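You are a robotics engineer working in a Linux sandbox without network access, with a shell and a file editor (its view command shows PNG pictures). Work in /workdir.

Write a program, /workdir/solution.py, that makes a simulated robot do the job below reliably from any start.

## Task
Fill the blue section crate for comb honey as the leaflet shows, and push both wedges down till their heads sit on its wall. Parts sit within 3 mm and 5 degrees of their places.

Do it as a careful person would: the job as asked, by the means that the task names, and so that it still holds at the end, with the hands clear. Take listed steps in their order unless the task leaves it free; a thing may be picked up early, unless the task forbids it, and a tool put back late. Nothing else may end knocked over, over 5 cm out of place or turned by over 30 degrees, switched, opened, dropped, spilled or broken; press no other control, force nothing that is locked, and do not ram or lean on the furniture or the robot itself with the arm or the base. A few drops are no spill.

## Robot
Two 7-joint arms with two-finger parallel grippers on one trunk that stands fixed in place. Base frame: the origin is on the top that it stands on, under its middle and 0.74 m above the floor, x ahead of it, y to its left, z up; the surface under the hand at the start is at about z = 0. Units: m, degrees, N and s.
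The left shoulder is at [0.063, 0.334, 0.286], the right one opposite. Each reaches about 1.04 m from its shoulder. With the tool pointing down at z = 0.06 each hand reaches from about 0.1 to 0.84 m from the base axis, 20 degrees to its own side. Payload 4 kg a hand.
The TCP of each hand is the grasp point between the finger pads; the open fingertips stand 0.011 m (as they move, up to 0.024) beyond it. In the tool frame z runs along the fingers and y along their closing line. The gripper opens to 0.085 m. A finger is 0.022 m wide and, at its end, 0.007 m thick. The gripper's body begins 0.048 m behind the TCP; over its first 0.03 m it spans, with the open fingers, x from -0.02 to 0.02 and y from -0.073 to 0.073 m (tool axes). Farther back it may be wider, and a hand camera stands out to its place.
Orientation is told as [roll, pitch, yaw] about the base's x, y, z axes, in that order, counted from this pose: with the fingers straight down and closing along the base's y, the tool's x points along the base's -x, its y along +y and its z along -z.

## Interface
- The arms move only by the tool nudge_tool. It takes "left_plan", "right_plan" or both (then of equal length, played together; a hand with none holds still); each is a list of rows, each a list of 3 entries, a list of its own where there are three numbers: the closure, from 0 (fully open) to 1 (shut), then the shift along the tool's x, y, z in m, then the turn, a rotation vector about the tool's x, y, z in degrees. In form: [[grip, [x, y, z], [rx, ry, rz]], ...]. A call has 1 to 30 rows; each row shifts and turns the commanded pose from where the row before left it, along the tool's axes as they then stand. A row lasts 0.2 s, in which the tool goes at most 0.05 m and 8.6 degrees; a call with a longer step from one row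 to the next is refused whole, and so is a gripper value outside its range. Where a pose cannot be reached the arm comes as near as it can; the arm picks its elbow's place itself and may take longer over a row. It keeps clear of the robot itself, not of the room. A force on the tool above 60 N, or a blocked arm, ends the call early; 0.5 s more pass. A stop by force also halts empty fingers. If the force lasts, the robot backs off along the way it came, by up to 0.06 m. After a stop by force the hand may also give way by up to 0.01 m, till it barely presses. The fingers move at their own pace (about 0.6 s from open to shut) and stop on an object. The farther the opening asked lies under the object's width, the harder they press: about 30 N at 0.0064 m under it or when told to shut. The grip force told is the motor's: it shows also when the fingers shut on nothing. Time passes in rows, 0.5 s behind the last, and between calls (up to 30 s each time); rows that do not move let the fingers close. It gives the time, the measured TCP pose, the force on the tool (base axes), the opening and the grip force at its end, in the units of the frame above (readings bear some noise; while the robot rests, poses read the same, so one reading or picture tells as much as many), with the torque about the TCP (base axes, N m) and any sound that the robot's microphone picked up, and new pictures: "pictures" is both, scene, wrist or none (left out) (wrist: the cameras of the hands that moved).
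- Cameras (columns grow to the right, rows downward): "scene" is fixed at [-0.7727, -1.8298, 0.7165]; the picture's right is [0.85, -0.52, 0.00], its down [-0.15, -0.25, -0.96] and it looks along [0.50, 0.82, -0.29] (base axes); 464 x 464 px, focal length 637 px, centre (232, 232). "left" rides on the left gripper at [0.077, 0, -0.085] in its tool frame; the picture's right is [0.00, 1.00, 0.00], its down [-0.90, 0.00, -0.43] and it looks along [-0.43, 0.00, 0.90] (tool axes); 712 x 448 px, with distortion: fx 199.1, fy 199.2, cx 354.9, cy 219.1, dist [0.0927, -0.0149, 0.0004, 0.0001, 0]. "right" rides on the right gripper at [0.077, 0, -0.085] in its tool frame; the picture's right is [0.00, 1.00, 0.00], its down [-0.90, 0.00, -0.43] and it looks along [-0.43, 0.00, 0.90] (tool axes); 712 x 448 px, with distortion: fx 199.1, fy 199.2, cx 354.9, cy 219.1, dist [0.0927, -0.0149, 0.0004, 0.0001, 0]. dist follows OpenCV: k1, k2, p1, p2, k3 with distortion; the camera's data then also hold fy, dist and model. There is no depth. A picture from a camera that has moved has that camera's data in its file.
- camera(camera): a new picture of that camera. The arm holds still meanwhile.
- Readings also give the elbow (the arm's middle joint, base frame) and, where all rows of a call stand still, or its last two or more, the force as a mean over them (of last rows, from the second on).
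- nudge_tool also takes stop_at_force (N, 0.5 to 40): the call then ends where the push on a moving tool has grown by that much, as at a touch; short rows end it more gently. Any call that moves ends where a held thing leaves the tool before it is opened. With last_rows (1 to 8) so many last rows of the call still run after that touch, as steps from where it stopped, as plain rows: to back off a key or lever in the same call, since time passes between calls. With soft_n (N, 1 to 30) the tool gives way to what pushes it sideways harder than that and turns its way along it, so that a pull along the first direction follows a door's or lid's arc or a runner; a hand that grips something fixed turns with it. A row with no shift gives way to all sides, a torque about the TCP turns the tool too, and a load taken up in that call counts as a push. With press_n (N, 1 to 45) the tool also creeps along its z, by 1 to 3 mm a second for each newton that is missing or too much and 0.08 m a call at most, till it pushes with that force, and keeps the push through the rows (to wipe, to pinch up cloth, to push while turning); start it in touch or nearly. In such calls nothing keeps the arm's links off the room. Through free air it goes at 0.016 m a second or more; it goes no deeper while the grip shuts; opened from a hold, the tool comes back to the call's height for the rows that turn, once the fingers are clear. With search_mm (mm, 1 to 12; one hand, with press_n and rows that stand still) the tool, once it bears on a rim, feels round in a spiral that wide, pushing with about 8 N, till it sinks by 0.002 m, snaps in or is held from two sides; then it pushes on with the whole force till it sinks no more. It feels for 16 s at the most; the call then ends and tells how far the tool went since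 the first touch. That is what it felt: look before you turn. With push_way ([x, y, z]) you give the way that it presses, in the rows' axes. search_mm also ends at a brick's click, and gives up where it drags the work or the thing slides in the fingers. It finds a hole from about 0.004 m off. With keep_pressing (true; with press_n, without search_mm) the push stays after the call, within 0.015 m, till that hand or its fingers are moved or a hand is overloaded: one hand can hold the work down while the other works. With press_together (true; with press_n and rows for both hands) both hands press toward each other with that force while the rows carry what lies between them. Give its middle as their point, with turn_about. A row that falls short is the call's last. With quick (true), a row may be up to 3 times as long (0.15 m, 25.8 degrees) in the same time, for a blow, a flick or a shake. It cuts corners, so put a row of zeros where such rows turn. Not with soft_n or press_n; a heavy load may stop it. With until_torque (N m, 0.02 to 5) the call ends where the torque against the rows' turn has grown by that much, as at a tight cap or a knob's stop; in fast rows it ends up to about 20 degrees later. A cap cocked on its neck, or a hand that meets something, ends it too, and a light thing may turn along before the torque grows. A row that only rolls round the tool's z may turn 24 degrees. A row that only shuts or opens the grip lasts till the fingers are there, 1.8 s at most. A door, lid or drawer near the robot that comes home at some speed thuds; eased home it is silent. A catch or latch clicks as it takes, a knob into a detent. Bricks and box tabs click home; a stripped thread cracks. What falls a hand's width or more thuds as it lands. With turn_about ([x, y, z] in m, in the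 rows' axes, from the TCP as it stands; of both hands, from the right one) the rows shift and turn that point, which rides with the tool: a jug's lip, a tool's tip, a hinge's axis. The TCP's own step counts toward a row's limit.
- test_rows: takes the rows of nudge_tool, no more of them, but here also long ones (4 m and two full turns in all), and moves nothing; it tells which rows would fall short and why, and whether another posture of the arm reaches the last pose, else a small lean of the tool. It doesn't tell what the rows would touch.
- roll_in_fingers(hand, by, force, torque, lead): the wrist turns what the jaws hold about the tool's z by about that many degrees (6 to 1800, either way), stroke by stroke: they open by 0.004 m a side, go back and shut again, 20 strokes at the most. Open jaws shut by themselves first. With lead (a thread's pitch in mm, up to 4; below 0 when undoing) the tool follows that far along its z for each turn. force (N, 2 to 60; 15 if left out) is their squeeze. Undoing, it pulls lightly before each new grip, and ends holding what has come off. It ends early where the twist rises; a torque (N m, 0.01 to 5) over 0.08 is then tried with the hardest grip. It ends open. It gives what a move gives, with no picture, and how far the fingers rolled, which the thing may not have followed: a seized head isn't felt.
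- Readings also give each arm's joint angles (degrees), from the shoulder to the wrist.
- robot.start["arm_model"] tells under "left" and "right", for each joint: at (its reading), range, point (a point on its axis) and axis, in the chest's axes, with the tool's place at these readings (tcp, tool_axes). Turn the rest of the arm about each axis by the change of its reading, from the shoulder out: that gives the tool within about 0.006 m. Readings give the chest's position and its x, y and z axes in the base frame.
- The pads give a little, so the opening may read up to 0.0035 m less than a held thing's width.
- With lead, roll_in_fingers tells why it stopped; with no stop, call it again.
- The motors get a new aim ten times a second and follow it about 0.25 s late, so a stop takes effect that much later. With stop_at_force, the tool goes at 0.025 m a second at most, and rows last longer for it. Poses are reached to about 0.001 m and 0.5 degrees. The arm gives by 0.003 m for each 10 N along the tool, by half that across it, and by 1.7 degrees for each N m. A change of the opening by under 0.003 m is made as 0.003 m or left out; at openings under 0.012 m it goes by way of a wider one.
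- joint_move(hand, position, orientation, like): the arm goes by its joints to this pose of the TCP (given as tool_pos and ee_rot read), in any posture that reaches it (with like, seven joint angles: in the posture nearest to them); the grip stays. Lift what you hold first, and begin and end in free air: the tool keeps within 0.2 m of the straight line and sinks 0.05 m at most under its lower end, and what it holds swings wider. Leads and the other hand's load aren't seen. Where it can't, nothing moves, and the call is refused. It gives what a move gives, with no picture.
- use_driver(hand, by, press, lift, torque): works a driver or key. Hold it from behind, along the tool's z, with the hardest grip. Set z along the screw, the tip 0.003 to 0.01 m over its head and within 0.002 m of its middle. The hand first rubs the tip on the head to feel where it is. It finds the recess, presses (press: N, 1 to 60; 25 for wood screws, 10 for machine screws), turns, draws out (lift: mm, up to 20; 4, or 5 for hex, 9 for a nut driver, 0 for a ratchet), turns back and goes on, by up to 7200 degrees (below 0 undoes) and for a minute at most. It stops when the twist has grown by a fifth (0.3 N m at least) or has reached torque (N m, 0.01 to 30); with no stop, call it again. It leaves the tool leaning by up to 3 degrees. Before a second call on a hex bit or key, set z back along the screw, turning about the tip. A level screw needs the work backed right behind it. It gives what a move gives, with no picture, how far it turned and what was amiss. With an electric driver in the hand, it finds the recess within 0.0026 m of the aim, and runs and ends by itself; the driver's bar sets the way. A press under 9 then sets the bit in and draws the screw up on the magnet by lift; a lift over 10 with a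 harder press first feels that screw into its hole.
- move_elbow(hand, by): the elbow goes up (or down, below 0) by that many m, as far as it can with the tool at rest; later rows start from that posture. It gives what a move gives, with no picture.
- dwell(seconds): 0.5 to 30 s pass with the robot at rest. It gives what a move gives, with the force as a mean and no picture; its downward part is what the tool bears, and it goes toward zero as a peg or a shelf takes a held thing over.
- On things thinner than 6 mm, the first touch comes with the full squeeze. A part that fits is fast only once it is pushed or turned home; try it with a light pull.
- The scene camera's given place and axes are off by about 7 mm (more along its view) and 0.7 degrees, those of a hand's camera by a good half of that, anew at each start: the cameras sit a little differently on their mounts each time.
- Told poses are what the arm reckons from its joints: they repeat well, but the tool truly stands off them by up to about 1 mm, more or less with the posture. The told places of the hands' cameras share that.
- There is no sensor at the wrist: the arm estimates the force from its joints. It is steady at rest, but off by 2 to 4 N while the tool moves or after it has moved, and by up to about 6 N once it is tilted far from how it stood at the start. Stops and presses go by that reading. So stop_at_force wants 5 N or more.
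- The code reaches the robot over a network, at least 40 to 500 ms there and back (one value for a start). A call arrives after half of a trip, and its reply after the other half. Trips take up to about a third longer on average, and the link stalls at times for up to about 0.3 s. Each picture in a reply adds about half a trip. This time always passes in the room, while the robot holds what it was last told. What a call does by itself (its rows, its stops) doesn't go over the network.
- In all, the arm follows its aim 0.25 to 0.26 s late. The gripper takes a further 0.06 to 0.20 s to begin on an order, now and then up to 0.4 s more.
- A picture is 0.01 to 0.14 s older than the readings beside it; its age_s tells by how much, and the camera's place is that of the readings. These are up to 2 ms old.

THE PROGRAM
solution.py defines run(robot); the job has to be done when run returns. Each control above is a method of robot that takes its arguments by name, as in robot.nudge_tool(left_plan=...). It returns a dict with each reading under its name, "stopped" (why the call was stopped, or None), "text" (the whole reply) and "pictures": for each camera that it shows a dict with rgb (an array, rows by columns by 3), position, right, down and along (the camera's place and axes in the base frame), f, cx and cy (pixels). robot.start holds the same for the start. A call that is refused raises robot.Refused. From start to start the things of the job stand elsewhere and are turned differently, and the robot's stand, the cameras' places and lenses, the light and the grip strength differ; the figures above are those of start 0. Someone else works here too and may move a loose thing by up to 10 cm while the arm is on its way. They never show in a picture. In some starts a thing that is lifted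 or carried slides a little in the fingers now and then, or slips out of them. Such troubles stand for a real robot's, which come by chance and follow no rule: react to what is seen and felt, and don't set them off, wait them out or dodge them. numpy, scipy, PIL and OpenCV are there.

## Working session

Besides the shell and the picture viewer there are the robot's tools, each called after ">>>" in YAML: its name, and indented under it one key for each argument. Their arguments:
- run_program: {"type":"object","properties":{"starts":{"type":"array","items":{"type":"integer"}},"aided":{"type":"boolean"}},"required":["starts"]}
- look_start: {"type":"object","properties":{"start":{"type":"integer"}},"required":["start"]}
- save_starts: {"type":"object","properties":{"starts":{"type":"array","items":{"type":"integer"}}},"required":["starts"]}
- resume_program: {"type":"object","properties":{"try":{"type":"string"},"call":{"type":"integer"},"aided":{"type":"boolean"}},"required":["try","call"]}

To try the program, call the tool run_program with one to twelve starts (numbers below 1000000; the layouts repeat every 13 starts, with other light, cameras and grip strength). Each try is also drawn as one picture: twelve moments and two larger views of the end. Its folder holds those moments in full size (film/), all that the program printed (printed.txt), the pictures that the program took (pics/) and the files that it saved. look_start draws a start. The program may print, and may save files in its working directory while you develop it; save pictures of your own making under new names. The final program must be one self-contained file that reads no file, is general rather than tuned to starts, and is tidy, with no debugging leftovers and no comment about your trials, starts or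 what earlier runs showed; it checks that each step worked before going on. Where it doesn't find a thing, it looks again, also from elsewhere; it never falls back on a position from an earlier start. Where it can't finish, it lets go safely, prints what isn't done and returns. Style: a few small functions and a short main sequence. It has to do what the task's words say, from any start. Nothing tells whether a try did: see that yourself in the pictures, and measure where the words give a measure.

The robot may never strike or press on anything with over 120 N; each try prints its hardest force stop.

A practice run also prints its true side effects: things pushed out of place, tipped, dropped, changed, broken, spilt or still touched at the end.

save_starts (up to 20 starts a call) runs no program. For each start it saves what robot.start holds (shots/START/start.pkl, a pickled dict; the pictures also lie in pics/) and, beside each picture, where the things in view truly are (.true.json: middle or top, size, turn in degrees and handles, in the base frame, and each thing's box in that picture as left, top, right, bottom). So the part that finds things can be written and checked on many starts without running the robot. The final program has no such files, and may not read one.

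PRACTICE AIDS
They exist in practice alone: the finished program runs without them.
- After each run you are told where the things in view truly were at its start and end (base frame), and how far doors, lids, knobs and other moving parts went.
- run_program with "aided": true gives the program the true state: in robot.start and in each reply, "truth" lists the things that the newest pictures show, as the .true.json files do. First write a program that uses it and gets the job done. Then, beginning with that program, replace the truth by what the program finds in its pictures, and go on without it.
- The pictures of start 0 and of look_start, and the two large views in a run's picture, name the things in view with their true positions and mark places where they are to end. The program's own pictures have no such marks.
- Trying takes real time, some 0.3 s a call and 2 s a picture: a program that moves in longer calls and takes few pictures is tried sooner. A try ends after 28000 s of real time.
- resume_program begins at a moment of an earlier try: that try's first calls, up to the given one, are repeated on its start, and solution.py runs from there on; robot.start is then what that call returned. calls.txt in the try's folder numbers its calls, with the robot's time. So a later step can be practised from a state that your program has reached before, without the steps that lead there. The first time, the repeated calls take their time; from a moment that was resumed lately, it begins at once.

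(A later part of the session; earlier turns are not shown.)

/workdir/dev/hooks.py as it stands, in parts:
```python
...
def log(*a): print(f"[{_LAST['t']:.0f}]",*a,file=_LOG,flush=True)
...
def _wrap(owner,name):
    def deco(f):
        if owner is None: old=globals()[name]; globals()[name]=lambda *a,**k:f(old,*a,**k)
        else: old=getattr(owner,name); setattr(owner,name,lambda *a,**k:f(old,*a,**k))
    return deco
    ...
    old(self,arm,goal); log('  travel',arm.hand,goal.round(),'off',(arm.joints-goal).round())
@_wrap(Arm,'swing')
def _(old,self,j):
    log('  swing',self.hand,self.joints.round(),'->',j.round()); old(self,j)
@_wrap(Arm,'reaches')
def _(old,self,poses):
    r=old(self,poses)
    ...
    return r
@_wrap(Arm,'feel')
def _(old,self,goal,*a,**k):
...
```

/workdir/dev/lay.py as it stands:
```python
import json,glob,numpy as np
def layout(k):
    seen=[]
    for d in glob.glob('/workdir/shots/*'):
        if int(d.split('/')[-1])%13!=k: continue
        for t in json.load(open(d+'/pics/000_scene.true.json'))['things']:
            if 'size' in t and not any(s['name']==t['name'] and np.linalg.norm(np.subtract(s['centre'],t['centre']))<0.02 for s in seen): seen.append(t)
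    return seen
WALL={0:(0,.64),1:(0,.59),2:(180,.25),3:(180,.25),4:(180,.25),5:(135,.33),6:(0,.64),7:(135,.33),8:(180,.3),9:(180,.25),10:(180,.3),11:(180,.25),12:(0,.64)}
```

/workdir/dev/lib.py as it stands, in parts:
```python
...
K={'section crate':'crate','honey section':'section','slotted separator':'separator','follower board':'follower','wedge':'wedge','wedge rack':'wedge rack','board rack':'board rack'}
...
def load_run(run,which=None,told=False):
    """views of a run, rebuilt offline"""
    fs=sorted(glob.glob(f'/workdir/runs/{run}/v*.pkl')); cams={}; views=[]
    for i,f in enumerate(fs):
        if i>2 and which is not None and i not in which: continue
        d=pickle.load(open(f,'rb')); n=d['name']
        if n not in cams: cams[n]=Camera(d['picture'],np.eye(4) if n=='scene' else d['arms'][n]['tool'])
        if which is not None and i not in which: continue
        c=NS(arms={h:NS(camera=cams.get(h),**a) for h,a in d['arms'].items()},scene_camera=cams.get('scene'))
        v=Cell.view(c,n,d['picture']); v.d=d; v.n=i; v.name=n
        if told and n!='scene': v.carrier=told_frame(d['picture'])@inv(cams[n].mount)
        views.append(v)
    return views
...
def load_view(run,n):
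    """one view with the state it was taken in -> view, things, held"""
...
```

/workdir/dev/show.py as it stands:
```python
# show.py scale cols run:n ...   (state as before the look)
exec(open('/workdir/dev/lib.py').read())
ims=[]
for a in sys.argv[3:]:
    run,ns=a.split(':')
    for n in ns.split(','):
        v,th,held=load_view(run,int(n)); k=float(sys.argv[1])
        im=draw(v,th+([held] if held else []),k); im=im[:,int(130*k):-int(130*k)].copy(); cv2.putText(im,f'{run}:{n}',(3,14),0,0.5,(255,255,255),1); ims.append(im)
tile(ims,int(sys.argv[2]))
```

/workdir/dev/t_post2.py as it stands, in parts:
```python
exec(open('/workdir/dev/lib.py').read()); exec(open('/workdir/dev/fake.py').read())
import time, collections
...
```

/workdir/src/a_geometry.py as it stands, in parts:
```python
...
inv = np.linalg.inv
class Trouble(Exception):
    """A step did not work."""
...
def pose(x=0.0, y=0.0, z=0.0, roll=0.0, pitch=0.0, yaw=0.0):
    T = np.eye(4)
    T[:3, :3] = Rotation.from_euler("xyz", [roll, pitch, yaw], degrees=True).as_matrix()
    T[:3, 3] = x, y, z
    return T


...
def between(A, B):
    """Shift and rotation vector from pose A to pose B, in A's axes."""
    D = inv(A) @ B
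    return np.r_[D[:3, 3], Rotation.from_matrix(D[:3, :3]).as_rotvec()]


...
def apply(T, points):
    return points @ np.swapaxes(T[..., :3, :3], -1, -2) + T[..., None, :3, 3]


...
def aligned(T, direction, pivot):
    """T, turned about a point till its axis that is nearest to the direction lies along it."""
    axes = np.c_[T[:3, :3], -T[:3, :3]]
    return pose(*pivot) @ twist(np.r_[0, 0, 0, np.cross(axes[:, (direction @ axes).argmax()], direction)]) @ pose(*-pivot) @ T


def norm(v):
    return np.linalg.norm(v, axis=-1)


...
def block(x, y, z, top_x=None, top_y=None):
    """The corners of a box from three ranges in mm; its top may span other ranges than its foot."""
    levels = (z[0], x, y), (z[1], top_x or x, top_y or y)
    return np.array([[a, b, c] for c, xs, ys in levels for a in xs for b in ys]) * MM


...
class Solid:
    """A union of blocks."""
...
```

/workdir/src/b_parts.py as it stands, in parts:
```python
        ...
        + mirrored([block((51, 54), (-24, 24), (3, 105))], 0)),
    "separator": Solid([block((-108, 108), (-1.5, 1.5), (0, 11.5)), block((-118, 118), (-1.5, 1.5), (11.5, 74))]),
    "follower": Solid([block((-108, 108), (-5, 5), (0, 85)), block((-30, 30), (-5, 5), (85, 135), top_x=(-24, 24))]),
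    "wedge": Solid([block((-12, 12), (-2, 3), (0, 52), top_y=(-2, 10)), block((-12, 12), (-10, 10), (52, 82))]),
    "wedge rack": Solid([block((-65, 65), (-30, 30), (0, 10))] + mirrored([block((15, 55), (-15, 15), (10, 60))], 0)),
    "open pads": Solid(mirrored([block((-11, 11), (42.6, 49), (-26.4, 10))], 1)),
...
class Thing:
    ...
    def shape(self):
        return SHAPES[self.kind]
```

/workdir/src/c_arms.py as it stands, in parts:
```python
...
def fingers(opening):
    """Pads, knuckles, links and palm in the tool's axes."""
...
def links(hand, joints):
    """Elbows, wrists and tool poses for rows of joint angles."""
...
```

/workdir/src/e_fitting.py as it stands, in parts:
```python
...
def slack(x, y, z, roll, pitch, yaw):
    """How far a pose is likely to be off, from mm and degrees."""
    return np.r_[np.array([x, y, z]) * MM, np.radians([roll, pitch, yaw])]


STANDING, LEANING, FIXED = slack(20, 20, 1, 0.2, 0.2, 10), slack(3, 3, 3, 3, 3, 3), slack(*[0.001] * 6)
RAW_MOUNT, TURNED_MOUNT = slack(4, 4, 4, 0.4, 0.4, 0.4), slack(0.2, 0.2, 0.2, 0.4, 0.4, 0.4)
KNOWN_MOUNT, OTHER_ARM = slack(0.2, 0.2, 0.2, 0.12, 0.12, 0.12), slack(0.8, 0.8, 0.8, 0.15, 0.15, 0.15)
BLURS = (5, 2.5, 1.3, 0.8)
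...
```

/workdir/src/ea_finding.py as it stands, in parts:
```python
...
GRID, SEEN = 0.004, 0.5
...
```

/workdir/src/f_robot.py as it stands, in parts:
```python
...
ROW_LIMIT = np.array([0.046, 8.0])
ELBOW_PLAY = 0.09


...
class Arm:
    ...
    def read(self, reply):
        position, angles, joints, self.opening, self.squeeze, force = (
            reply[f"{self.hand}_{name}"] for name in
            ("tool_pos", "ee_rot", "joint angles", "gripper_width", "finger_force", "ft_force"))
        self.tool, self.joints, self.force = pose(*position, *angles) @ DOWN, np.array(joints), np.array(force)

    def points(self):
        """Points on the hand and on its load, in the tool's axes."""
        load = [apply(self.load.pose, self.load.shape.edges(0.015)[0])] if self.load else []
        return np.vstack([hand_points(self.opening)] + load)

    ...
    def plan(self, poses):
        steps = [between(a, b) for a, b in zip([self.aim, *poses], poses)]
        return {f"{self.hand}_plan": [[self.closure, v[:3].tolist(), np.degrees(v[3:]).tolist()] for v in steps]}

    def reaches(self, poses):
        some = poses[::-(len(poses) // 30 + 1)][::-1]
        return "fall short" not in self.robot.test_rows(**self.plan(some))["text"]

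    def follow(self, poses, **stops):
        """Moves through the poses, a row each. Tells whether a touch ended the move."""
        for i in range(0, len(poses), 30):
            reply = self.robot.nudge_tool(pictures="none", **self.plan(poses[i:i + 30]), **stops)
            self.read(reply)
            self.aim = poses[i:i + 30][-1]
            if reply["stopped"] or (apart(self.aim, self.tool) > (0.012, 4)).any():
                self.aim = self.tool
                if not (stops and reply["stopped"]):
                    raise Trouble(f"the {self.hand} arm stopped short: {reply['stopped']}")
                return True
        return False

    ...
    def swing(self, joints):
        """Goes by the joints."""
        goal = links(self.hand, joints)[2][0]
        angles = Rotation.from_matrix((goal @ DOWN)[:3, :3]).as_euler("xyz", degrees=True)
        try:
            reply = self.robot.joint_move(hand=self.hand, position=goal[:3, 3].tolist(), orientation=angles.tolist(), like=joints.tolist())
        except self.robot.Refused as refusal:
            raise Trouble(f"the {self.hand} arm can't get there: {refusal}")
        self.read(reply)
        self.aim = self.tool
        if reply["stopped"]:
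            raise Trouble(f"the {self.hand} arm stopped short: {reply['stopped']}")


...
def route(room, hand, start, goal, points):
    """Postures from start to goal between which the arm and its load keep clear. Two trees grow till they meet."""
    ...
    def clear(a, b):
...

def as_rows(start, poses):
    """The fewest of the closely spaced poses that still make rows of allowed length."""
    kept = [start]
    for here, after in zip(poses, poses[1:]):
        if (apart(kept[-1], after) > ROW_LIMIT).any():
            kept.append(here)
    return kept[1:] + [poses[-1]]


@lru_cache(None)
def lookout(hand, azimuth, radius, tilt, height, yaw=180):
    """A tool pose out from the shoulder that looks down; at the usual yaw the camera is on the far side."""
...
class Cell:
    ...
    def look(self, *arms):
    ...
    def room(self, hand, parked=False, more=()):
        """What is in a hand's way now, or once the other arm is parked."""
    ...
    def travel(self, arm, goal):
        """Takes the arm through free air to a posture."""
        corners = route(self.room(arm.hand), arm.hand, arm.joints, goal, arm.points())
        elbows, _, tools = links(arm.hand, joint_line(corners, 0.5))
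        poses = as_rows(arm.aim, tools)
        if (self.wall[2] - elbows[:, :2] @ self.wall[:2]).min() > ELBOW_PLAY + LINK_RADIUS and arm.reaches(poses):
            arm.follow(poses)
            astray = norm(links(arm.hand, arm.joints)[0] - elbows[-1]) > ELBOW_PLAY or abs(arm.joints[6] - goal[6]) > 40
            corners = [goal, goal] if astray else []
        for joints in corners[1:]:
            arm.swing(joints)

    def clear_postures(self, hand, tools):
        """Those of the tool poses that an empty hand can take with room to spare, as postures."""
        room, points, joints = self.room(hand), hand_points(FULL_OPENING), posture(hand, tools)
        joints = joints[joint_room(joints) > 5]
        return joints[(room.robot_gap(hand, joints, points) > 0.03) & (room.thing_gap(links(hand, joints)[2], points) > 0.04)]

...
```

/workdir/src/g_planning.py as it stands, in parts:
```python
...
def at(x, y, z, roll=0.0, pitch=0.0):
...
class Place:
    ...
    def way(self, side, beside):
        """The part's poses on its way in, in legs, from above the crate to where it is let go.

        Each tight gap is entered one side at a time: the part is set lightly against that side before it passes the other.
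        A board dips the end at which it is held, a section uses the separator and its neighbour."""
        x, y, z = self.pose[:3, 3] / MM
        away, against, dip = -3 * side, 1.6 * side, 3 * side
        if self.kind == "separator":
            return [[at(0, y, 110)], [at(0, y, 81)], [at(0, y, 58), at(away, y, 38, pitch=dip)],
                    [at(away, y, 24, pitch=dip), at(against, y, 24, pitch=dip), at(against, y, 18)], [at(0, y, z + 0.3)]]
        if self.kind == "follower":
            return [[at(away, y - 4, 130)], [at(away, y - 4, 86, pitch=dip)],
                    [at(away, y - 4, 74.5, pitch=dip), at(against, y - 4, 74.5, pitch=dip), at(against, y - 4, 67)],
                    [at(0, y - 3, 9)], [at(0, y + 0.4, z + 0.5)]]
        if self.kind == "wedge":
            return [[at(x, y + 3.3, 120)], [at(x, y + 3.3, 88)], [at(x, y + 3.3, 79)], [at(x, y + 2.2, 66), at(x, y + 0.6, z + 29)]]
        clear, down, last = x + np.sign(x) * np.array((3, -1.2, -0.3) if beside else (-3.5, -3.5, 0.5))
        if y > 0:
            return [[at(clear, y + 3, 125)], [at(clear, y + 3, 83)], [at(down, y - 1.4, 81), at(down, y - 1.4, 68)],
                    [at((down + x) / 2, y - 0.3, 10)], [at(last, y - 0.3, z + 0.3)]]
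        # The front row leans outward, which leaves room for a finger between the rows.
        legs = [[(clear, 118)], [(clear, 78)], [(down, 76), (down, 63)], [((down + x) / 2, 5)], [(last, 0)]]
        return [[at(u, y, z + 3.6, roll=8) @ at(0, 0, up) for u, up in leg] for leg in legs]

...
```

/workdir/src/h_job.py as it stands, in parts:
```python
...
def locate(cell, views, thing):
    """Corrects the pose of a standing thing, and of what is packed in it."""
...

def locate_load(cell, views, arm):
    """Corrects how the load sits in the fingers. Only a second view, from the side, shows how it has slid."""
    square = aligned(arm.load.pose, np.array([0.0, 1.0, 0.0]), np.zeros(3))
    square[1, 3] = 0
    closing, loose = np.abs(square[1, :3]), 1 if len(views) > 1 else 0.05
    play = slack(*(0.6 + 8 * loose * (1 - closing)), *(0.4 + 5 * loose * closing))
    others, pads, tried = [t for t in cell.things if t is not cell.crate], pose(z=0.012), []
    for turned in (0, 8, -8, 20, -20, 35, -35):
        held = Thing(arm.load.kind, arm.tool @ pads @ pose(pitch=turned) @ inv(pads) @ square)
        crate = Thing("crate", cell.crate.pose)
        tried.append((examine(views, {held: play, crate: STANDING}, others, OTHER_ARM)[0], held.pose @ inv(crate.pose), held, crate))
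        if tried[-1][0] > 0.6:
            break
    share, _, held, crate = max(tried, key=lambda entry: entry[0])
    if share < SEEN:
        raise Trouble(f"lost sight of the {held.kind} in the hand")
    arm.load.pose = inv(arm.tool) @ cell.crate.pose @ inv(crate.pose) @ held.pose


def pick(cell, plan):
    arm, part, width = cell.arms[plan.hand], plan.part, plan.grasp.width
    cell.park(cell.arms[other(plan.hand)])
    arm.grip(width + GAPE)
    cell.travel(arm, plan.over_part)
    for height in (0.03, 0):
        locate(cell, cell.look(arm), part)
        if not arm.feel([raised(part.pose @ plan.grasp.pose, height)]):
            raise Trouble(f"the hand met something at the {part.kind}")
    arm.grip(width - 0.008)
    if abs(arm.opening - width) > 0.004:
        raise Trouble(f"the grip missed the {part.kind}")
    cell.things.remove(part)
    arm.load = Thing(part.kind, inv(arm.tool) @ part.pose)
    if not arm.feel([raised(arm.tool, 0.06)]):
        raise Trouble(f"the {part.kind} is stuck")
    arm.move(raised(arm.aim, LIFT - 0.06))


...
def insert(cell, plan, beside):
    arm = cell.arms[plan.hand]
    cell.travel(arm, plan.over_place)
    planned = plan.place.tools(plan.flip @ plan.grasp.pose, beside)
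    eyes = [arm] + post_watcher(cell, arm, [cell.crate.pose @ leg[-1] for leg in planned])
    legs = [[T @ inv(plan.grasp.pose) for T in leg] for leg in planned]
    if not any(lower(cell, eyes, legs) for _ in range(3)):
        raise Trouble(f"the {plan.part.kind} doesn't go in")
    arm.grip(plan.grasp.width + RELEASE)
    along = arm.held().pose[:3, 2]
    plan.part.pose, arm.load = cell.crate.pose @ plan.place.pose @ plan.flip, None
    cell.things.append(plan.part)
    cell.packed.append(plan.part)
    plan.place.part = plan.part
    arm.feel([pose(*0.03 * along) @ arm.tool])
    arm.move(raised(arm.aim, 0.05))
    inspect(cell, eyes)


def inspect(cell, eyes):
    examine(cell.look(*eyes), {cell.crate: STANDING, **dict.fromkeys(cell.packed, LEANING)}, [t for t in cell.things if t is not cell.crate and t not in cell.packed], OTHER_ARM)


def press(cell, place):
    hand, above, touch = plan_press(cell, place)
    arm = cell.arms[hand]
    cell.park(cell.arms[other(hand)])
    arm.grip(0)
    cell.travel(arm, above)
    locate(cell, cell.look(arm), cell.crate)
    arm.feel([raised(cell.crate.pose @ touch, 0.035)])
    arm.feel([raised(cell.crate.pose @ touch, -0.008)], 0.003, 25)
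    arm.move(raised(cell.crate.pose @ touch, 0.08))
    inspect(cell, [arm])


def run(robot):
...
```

```bash
cd /workdir && python - <<'EOF'
s=open('src/h_job.py').read()
a=s.index('def locate_load'); b=s.index('def pick')
s=s[:a]+'''def locate_load(cell, views, arm):
    """Corrects how the load sits in the fingers. Only a second view, from the side, shows how it has slid."""
    closing, loose = np.abs(arm.load.pose[1, :3]), 1 if len(views) > 1 else 0.05
    play = slack(*(0.6 + 6 * loose * (1 - closing)), *(0.5 + 4 * loose * closing))
    others, pads, tried = [t for t in cell.things if t is not cell.crate], pose(z=0.012), []
    for turned, blurs in [(0, BLURS[2:])] + [(angle, BLURS) for angle in (0, 8, -8, 20, -20, 35, -35)]:
        held = Thing(arm.load.kind, arm.tool @ pads @ pose(pitch=turned) @ inv(pads) @ arm.load.pose)
        crate = Thing("crate", cell.crate.pose)
        share = examine(views, {held: play, crate: STANDING}, others, OTHER_ARM, blurs)[0]
        tried.append((share - 0.02 * bool(tried), held, crate))
        share, held, crate = max(tried, key=lambda entry: entry[0])
        if len(tried) > 1 and share > 0.6:
            break
    if share < SEEN:
        raise Trouble(f"lost sight of the {held.kind} in the hand")
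    arm.load.pose = inv(arm.tool) @ cell.crate.pose @ inv(crate.pose) @ held.pose


'''+s[b:]
s=s.replace('''    arm.load = Thing(part.kind, inv(arm.tool) @ part.pose)
''','''    arm.load = Thing(part.kind, aligned(inv(arm.tool) @ part.pose, np.array([0.0, 1.0, 0.0]), np.zeros(3)))
    arm.load.pose[1, 3] = 0
''')
open('src/h_job.py','w').write(s)
EOF
cat > dev/t_load.py <<'EOF'
# replays the looks at held parts; error of the estimate against the truth, in the crate's axes
exec(open('/workdir/dev/lib.py').read())
from multiprocessing import Pool
cv2.setNumThreads(1)
_ex=examine; SH=[]
def examine(*a,**k):
    r=_ex(*a,**k); SH.append(r[0]); return r
def truth_of(d,kind,near):
    ts=[t for t in d['truth'] or () if K.get(t['name'])==kind]
    return min(ts,key=lambda t:norm(t['centre']-near)) if ts else None
def one(run):
    out=[]; n=3; N=len(glob.glob(f'/workdir/runs/{run}/v*.pkl')); load=None
    while n<N:
        d=pickle.load(open(f'/workdir/runs/{run}/v{n:03d}.pkl','rb'))
        if not d['arms'][d['name']]['load']: n+=1; load=None; continue
        v,things,held=load_view(run,n); views=[v]; n+=1
        if n<N:
            d2=pickle.load(open(f'/workdir/runs/{run}/v{n:03d}.pkl','rb'))
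            if d2['name']!=d['name'] and d2['t']==d['t']: views.append(load_view(run,n)[0]); n+=1
        a=d['arms'][d['name']]
        if load is None:
            load=Thing(held.kind,aligned(a['load'][1],np.array([0,1.,0]),np.zeros(3))); load.pose[1,3]=0; out.append(f'\n{run[4:]} {held.kind[:3]}')
        arm=NS(tool=a['tool'],load=load); arm.held=lambda:Thing(load.kind,arm.tool@load.pose)
        cell=NS(things=things,crate=next(t for t in things if t.kind=='crate'),arms={0:arm},packed=[])
        C0=cell.crate.pose; cell.packed=[t for t in things if t.kind!='crate' and (np.abs(between(C0,t.pose)[:2])<(0.11,0.066)).all()]
        try:
            locate(cell,views,cell.crate); SH.clear(); locate_load(cell,views,arm)
        except Trouble as e: out.append(f'v{v.n}:{e}'); continue
        W=arm.held().pose; mid=apply(W,load.shape.middle[None])[0]; cm=apply(cell.crate.pose,np.array([[0,0,.0375]]))[0]
        t=truth_of(d,load.kind,mid) or truth_of(views[-1].d,load.kind,mid); c=truth_of(d,'crate',cm)
        if not t or not c: out.append('?'); continue
        e=((mid-cm)-(np.array(t['centre'])-c['centre']))@cell.crate.pose[:3,:3]*1000
        z=apply(W,load.shape.corners.reshape(-1,3))[:,2]; dt=np.degrees(np.arccos(min(W[2,2],1)))-t['tilt']
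        out.append(f"{max(SH)*100:.0f}({e[0]:.0f},{e[1]:.0f},{e[2]:.0f};{dt:.0f})".replace('-0','0')+('*%d'%v.n if np.abs(e).max()>1.9 or abs(dt)>1.6 else ''))
    return ' '.join(out)
runs=[g.split('/')[-1] for a in sys.argv[1:] for g in sorted(glob.glob(f'/workdir/runs/{a}*'))]
with Pool(2) as p:
    for l in p.map(one,runs): print(l,end='')
EOF
time OMP_NUM_THREADS=1 python dev/t_load.py 012
```

```text
start12 sep 78(0,0,0;0) 76(0,-1,0;0) 79(0,-1,0;0) 75(0,0,0;0) 78(0,1,0;0) 76(0,0,0;0) 80(0,-1,0;0) 77(1,0,-1;0) 75(0,0,0;0) 74(0,0,0;0) 75(0,0,0;1) 80(1,-1,0;0) 79(1,0,-1;0) 74(0,0,0;0) 76(0,0,0;0)
start2 sep 81(1,0,0;0) 73(1,-1,0;0) 79(1,-1,1;1) 76(0,0,0;1) 74(0,0,1;0) 73(0,0,0;0) 
start2 sec 72(0,0,0;0) 70(0,0,0;0) 75(-1,-1,0;0) 77(0,-1,1;0) 70(-1,-2,1;0) 72(0,-1,1;0) 
start2 sec 73(1,1,0;0) 74(1,1,0;-1) 76(0,1,-1;0) 74(0,1,0;0) 72(0,1,0;0) 71(1,1,0;-1) 
start2 sec 71(0,0,1;0) 70(1,0,1;0) 66(0,0,1;0) 71(0,0,0;0) 75(0,0,0;0) 76(0,0,0;-1) 
start2 sec 75(2,1,1;0)*78 81(1,0,0;0) 80(1,1,0;0) 76(1,0,0;0) 76(1,1,0;0) 77(1,1,0;0) 78(1,1,0;0) 
start2 fol 77(0,-1,1;0) 75(0,-1,1;0) 79(1,0,1;0) 81(0,0,1;0) 76(0,-1,0;0) 79(1,0,0;0) 79(0,0,1;0) 78(0,0,0;0) 82(1,0,1;0)
start5 sep 83(1,-1,1;1) 77(1,-1,0;0) 75(1,-1,0;0) 83(1,-1,0;1) 71(0,0,0;0) 77(0,0,3;0)*24 65(0,-1,1;1) 
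start5 sec 70(-1,1,0;1) 64(0,0,0;0) 70(0,0,0;-1) 65(1,0,0;0) 68(0,0,-1;0) 67(0,0,-1;0) 
start5 sec 67(1,1,0;0) 68(1,1,0;0) 71(1,1,0;0) 69(0,0,1;1) 71(1,0,0;1) 69(1,0,-1;-1) 
start5 sec 72(1,0,0;0) 69(1,1,0;0) 66(1,1,-1;0) 66(1,1,0;0) 66(0,0,-1;0) 70(0,1,0;0) 
start5 sec 79(1,0,1;0) 79(1,0,0;0) 73(1,0,0;0) 72(0,0,0;0) 70(1,0,-1;0) 71(1,0,-1;0) 
start5 fol 79(0,0,1;0) 79(1,0,1;1) 73(0,1,0;0) 72(1,0,1;0) 76(0,0,0;0) 73(1,0,0;0) 
start5 wed 69(1,-1,0;0) 70(1,0,0;-1) 73(1,0,1;-1) 69(1,0,1;0) 65(1,1,-1;1) 65(-1,0,0;0) 66(0,0,0;0) 73(-1,0,1;0) 68(-1,0,1;0) 66(0,0,-1;1) 68(0,0,0;1) 69(0,0,0;0) 73(-1,0,2;1) 67(0,0,0;-1) 66(0,1,-1;2)*140
start9 sep 80(0,0,-1;0) 81(-1,1,-1;0) 79(0,1,0;0) 81(-1,-1,0;0) 80(0,-1,0;0) 79(0,0,0;0) 
start9 sec 78(0,0,0;0) 78(1,0,0;0) 80(1,0,0;0) 80(1,1,1;0) 80(1,0,0;1) 79(1,0,-1;0) 
start9 sec 79(0,1,1;0) 80(1,0,0;0) 81(0,0,1;0) 77(1,0,0;0) 78(1,0,-1;1) 79(1,1,0;0) 
start9 sec 77(1,0,1;0) 79(0,1,0;0) 77(0,1,0;0) 79(1,0,0;1) 81(1,1,0;0) 80(0,1,0;0)
real	0m32.043s
user	0m59.711s
sys	0m2.368s
```

```bash
cd /workdir && python dev/show.py 2 2 012_start5:25,121
```

```text
(no output)
```

View /tmp/m.png

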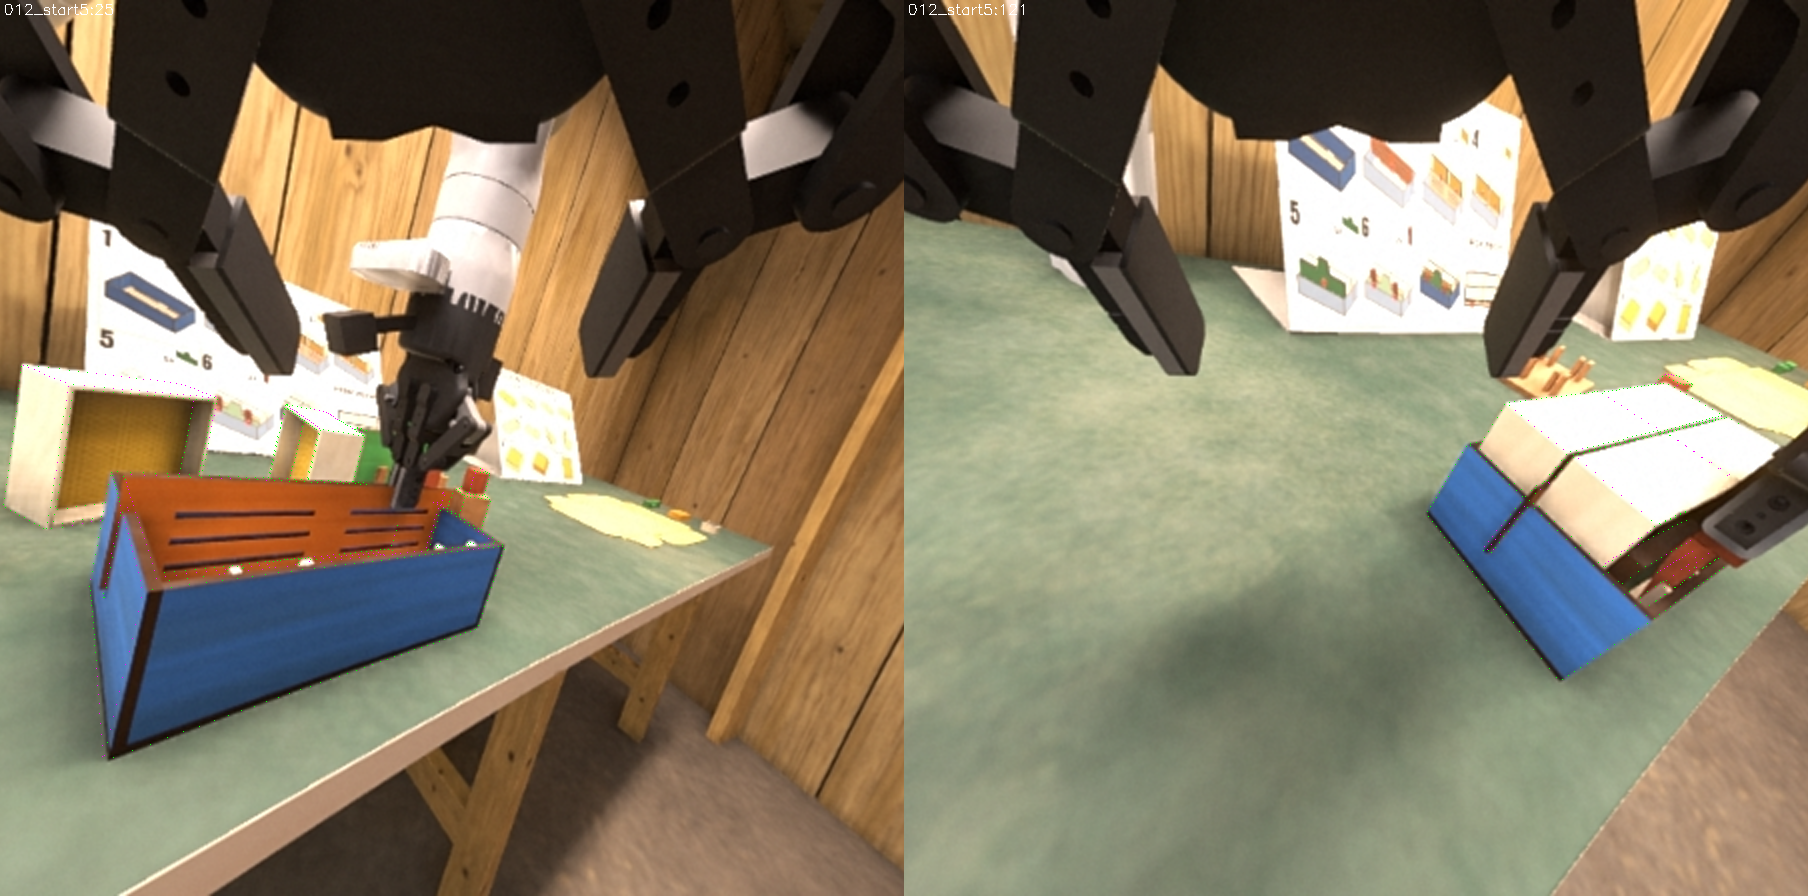

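```bash
cd /workdir && python - <<'EOF'
s=open('src/b_parts.py').read()
s=s.replace('''    "separator": Solid([block((-108, 108), (-1.5, 1.5), (0, 11.5)), block((-118, 118), (-1.5, 1.5), (11.5, 74))]),''','''    "separator": Solid(
        [block((-108, 108), (-1.5, 1.5), (0, 11.5))]
        + [block(x, (-1.5, 1.5), (11.5, 74)) for x in ((-118, -94), (-14, 14), (94, 118))]
        + [block(x, (-1.5, 1.5), z) for x in ((-94, -14), (14, 94)) for z in ((11.5, 18), (22, 34), (38, 50), (54, 74))]),''')
open('src/b_parts.py','w').write(s)
EOF
OMP_NUM_THREADS=1 python dev/t_load.py 012 | grep sep; cat dev/t_find.py; time OMP_NUM_THREADS=1 python dev/t_find.py | cut -c1-250
```

```text
start12 sep 80(0,0,0;0) 79(0,-1,0;0) 80(0,-1,0;0) 75(0,0,0;0) 77(0,1,0;0) 79(0,0,0;0) 81(0,-1,0;0) 79(1,0,-1;0) 75(0,0,0;0) 76(0,0,0;0) 78(0,0,0;0) 81(0,-1,0;0) 80(1,0,-1;0) 76(0,0,0;0) 76(1,0,-1;0)
start2 sep 80(1,0,0;0) 73(1,-1,0;0) 80(1,-1,0;1) 77(0,0,0;0) 77(0,0,0;0) 75(0,0,0;0) 
start5 sep 84(1,-1,1;1) 80(0,-1,0;0) 64(1,-1,0;0) 83(1,-1,1;1) 75(0,-1,0;0) 76(0,0,0;1) 73(0,-1,1;0) 
start9 sep 82(0,1,-1;0) 82(-1,1,-1;0) 81(0,1,0;0) 81(-1,0,0;0) 80(0,0,0;1) 81(0,0,0;0) 
exec(open('/workdir/dev/lib.py').read())
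import time
from multiprocessing import Pool
cv2.setNumThreads(1)
def one(run):
    vs=load_run(run); T=true_things(start_of(run)); wall=find_wall(vs); t0=time.time()
    vs=vs[1:]; [calibrate(c,vs) for c in {v.camera for v in vs}]; known=[]; c=np.array([0.3,0]); r=0.9
    for kind,n in (('crate',1),('section',4),('follower',1),('separator',1),('wedge rack',1)):
        known+=find(vs,kind,n,known,wall,c,r,TURNED_MOUNT if kind=='crate' else KNOWN_MOUNT)
        c,r=known[0].pose[:2,3],0.55
        fit(vs,dict.fromkeys(known,STANDING),(),TURNED_MOUNT,BLURS[1:])
    known+=wedges_in(known[-1],vs,known[:-1])
    out=[]
    for th in known:
        ts=[t for t in T if t.kind==th.kind]
        if not ts: continue
        t=min(ts,key=lambda t:apart(t.pose,th.pose)[0]); d,a=apart(t.pose,th.pose)
        if th.kind not in('crate','wedge'): a=min(a,180-a)
        out.append(f'{th.kind[:3]} {d*1000:.1f},{a:.1f}')
    return run[4:]+' '+' '.join(out)+str([round(between(known[-3].pose,w.pose)[1]*1000,1) for w in known[-2:]]).replace('np.float64','')+f' {time.time()-t0:.1f}s'
with Pool(2) as p:
    for l in p.map(one,SURVEYS): print(l)
start0 cra 1.1,0.5 sec 0.9,0.2 sec 1.3,0.2 sec 1.2,0.4 sec 0.5,0.5 fol 0.7,0.3 sep 0.8,0.2 wed 1.5,0.7 wed 1.3,2.4 wed 1.2,3.0[(-2.3), (-2.1)] 11.1s
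start1 cra 1.0,0.1 sec 0.2,0.2 sec 1.0,0.3 sec 0.8,0.5 sec 0.8,0.4 fol 0.5,0.3 sep 0.5,0.3 wed 1.7,0.6 wed 0.8,0.8[(-1.9), (-2.0)] 9.2s
start2 cra 0.8,0.4 sec 0.6,0.4 sec 0.4,0.5 sec 0.3,0.5 sec 0.4,0.7 fol 0.2,0.3 sep 0.8,0.4 wed 0.5,0.2 wed 0.4,0.2 wed 0.6,1.1[(2.1), (2.0)] 11.0s
start3 cra 0.3,0.5 sec 0.9,0.3 sec 0.8,0.1 sec 1.2,0.4 sec 1.3,0.1 fol 0.9,0.2 sep 1.1,0.2 wed 0.9,0.2 wed 0.8,0.1 wed 1.0,0.6[(2.2), (2.1)] 8.6s
start4 cra 1.8,0.2 sec 1.0,0.5 sec 1.1,0.3 sec 1.0,0.7 sec 1.0,0.2 fol 1.8,0.1 sep 1.3,0.4 wed 1.4,0.2 wed 1.1,0.2 wed 1.4,0.3[(2.0), (2.1)] 9.7s
start5 cra 0.5,0.1 sec 0.8,0.3 sec 0.8,0.2 sec 0.8,0.4 sec 0.8,0.2 fol 0.4,0.3 sep 0.5,0.4 wed 0.9,0.4 wed 1.0,1.3 wed 0.5,1.4[(2.1), (2.1)] 11.8s
start6 cra 1.0,0.4 sec 1.7,0.0 sec 1.7,0.3 sec 2.0,0.4 sec 1.3,0.3 fol 1.2,0.4 sep 1.2,0.4 wed 1.3,0.4 wed 2.0,0.9 wed 2.1,0.6[(-2.1), (-2.1)] 9.8s
start20 cra 0.8,0.3 sec 1.3,0.4 sec 0.5,0.1 sec 1.1,0.7 sec 0.5,0.2 fol 0.4,0.2 sep 0.8,0.2 wed 0.3,0.2 wed 0.5,0.4 wed 0.6,0.9[(2.1), (2.0)] 10.8s
start8 cra 0.7,0.4 sec 0.9,0.2 sec 0.6,0.4 sec 0.7,0.1 sec 0.6,0.1 fol 0.8,0.5 sep 0.8,0.4 wed 0.7,0.4 wed 0.8,0.3 wed 1.0,0.7[(2.1), (2.1)] 10.9s
start9 cra 0.8,0.2 sec 0.9,0.3 sec 0.3,0.1 sec 0.2,0.5 sec 0.6,0.1 fol 0.6,0.2 sep 0.9,0.3 wed 0.8,0.4 wed 0.8,0.3 wed 0.5,0.4[(2.2), (2.2)] 10.0s
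start10 cra 0.2,0.5 sec 0.9,0.4 sec 1.4,0.5 sec 1.1,0.3 sec 1.3,0.7 fol 0.2,0.5 sep 0.7,0.5 wed 0.4,0.1 wed 0.6,0.4 wed 0.2,0.4[(2.1), (2.1)] 10.6s
start11 cra 0.9,0.1 sec 0.8,0.2 sec 0.7,0.6 sec 0.6,0.2 sec 0.5,0.6 fol 0.8,0.2 sep 1.5,0.2 wed 0.6,0.1 wed 0.4,0.2 wed 0.3,1.3[(2.0), (2.1)] 11.3s
start12 cra 1.7,0.4 sec 1.6,0.4 sec 1.8,0.1 sec 2.0,0.1 sec 1.6,0.3 fol 1.9,0.2 sep 2.6,0.2 wed 1.6,0.4 wed 1.6,0.5 wed 0.9,0.6[(-2.0), (-2.0)] 11.5s
real	1m22.594s
user	2m29.356s
sys	0m0.917s
```

```bash
cd /workdir && python - <<'EOF'
s=open('src/f_robot.py').read()
s=s.replace("ELBOW_PLAY = 0.09\n","")
a=s.index('    def reaches('); b=s.index('    def follow(')
s=s[:a]+s[b:]
a=s.index('def as_rows'); b=s.index('@lru_cache(None)\ndef lookout')
s=s[:a]+s[b:]
a=s.index('        corners = route(self.room(arm.hand)'); b=s.index('    def clear_postures')
s=s[:a]+'''        for joints in route(self.room(arm.hand), arm.hand, arm.joints, goal, arm.points())[1:]:
            arm.swing(joints)

'''+s[b:]
s=s.replace('''        """Goes by the joints."""
        goal = links(self.hand, joints)[2][0]
''','''        """Goes by the joints, in two halves where the tool's way bows much."""
        start, middle, goal = links(self.hand, np.linspace(self.joints, joints, 3))[2]
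        ends = np.array([start[:3, 3], goal[:3, 3]])
        if norm(middle[:3, 3] - ends.mean(0)) > 0.12 or middle[2, 3] < ends[:, 2].min() - 0.025:
            self.swing((self.joints + joints) / 2)
            return self.swing(joints)
''')
open('src/f_robot.py','w').write(s)
s=open('src/g_planning.py').read()
s=s.replace('''[[at(away, y - 4, 130)], [at(away, y - 4, 86, pitch=dip)],
''','''[[at(away, y - 10, 130)], [at(away, y - 10, 86, pitch=dip), at(away, y - 4, 86, pitch=dip)],
''')
s=s.replace('''[[at(x, y + 3.3, 120)], [at(x, y + 3.3, 88)], [at(x, y + 3.3, 79)], [at(x, y + 2.2, 66), at(x, y + 0.6, z + 29)]]''',
'''[[at(x, y - 4, 120)], [at(x, y - 4, 81), at(x, y + 3.3, 81)], [at(x, y + 3.3, 72), at(x, y + 0.6, z + 29)]]''')
open('src/g_planning.py','w').write(s)
s=open('src/h_job.py').read()
a=s.index('def inspect'); b=s.index('def press')
s=s[:a]+'''def inspect(cell, eyes, places):
    views = cell.look(*eyes)
    locate(cell, views, cell.crate)
    for place in places:
        part, crate = Thing(place.kind, place.part.pose), Thing("crate", cell.crate.pose)
        examine(views, {part: SEATED, crate: STANDING}, [t for t in cell.things if t not in (cell.crate, place.part)], OTHER_ARM)


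'''+s[b:]
s=s.replace("    inspect(cell, eyes)\n","    inspect(cell, eyes, [plan.place])\n").replace("inspect(cell, [arm])","inspect(cell, [arm], [place])")
open('src/h_job.py','w').write(s)
s=open('src/e_fitting.py').read()
s=s.replace("STANDING, LEANING, FIXED = slack(20, 20, 1, 0.2, 0.2, 10), slack(3, 3, 3, 3, 3, 3),","STANDING, SEATED, FIXED = slack(20, 20, 1, 0.2, 0.2, 10), slack(2, 2, 2, 1, 0.5, 1),")
open('src/e_fitting.py','w').write(s)
s=open('dev/hooks.py').read()
a=s.index("@_wrap(Arm,'swing')"); b=s.index("@_wrap(Arm,'feel')")
s=s[:a]+'''@_wrap(Arm,'swing')
def _(old,self,j):
    old(self,j)
    if np.abs(self.joints-j).max()>12: log('  SWING OFF',self.hand,j.round(),(self.joints-j).round())
'''+s[b:]
open('dev/hooks.py','w').write(s)
EOF
python dev/build.py hooks; time OMP_NUM_THREADS=1 python dev/t_plan.py
```

```text
1264 lines
0 r9/20[29,0.6] r13/20[31,0.8] l9/20[36,0.4] r5/0[30,0.6] l4/10[28,0.5] r3/0[27,0.8] r7/20[33,0.7] r3/0[28,1.0] Pr0 Pl0 41s sim 298
1 l5/0[28,0.7] l15/40[-] l12/30[33,0.6] l10/20[30,0.9] r3/0[29,0.9] l0/0[25,0.9] l8/0[28,0.9] l3/0[27,0.8] Pr0 Pl0 67s sim 330
2 l5/10[28,0.4] l8/30[28,0.8] l2/10[29,0.8] r5/30[27,0.7] l3/0[30,0.7] l2/0[28,0.7] l2/10[27,1.0] l0/0[30,0.9] Pl0 Pl0 24s sim 290
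3 l5/0[35,0.5] r15/40[26,0.8] r8/30[31,1.0] r8/10[26,0.6] r4/20[27,0.7] l2/10[30,0.7] r3/10[29,0.9] l0/0[30,0.9] Pl15 Pl0 23s sim 230
4 l7/0[39,0.5] r10/30[31,1.0] r7/30[25,0.9] r5/20[31,0.8] l3/10[25,0.8] l3/20[25,0.5] r3/10[28,1.0] l0/0[30,0.9] Pr0 Pl0 29s sim 222
5 l3/0[32,0.8] l0/0[29,0.8] l0/0[29,0.8] l3/0[28,0.8] l2/0[28,0.8] l0/0[23,0.8] l0/0[27,1.0] l0/0[28,0.9] Pl0 Pl0 11s sim 238
6 l3/0[56,0.9] r6/0[29,0.9] r2/0[27,0.8] r6/10[33,0.7] l4/0[30,0.6] r0/0[31,0.8] l5/0[30,1.0] l5/0[29,0.9] Pl0 Pl0 19s sim 258
7 l3/0[27,0.8] r5/30[30,0.9] l0/0[33,0.8] l3/0[28,0.9] l3/0[28,0.9] l1/0[27,0.8] l3/10[27,0.9] l1/0[27,1.0] Pl0 Pl0 16s sim 250
8 l3/0[28,0.5] l11/20[29,0.8] l5/20[30,0.8] r7/30[28,1.0] l3/0[32,0.8] l1/0[28,0.8] l2/10[27,1.0] l0/0[27,1.0] Pl0 Pl0 20s sim 334
9 l3/0[34,0.8] r8/30[27,0.9] r3/10[30,0.9] r6/20[26,0.9] r4/10[28,1.0] l1/0[27,1.0] l4/20[26,0.8] l1/0[26,0.8] Pl0 Pl0 20s sim 242
10 l4/10[27,0.8] l7/30[39,1.0] l5/20[28,0.9] l12/20[34,1.0] l3/0[29,1.0] l1/0[27,0.8] l1/0[31,0.8] l1/0[35,0.7] Pl0 Pl0 23s sim 354
11 l8/20[26,0.6] r7/20[29,0.4] r1/10[31,0.8] r4/0[32,0.8] r2/0[33,0.7] l3/0[28,0.9] l2/10[27,1.0] l1/0[30,0.9] Pr0 Pr0 24s sim 214
12 r3/0[30,1.0] r5/30[28,0.9] r4/20[30,1.0] r10/30[27,1.0] r6/20[30,0.9] r2/0[24,1.0] r5/20[25,0.7] r1/0[27,0.5] Pr0 Pr15 31s sim 314
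real	3m2.042s
user	5m50.214s
sys	0m0.770s
```

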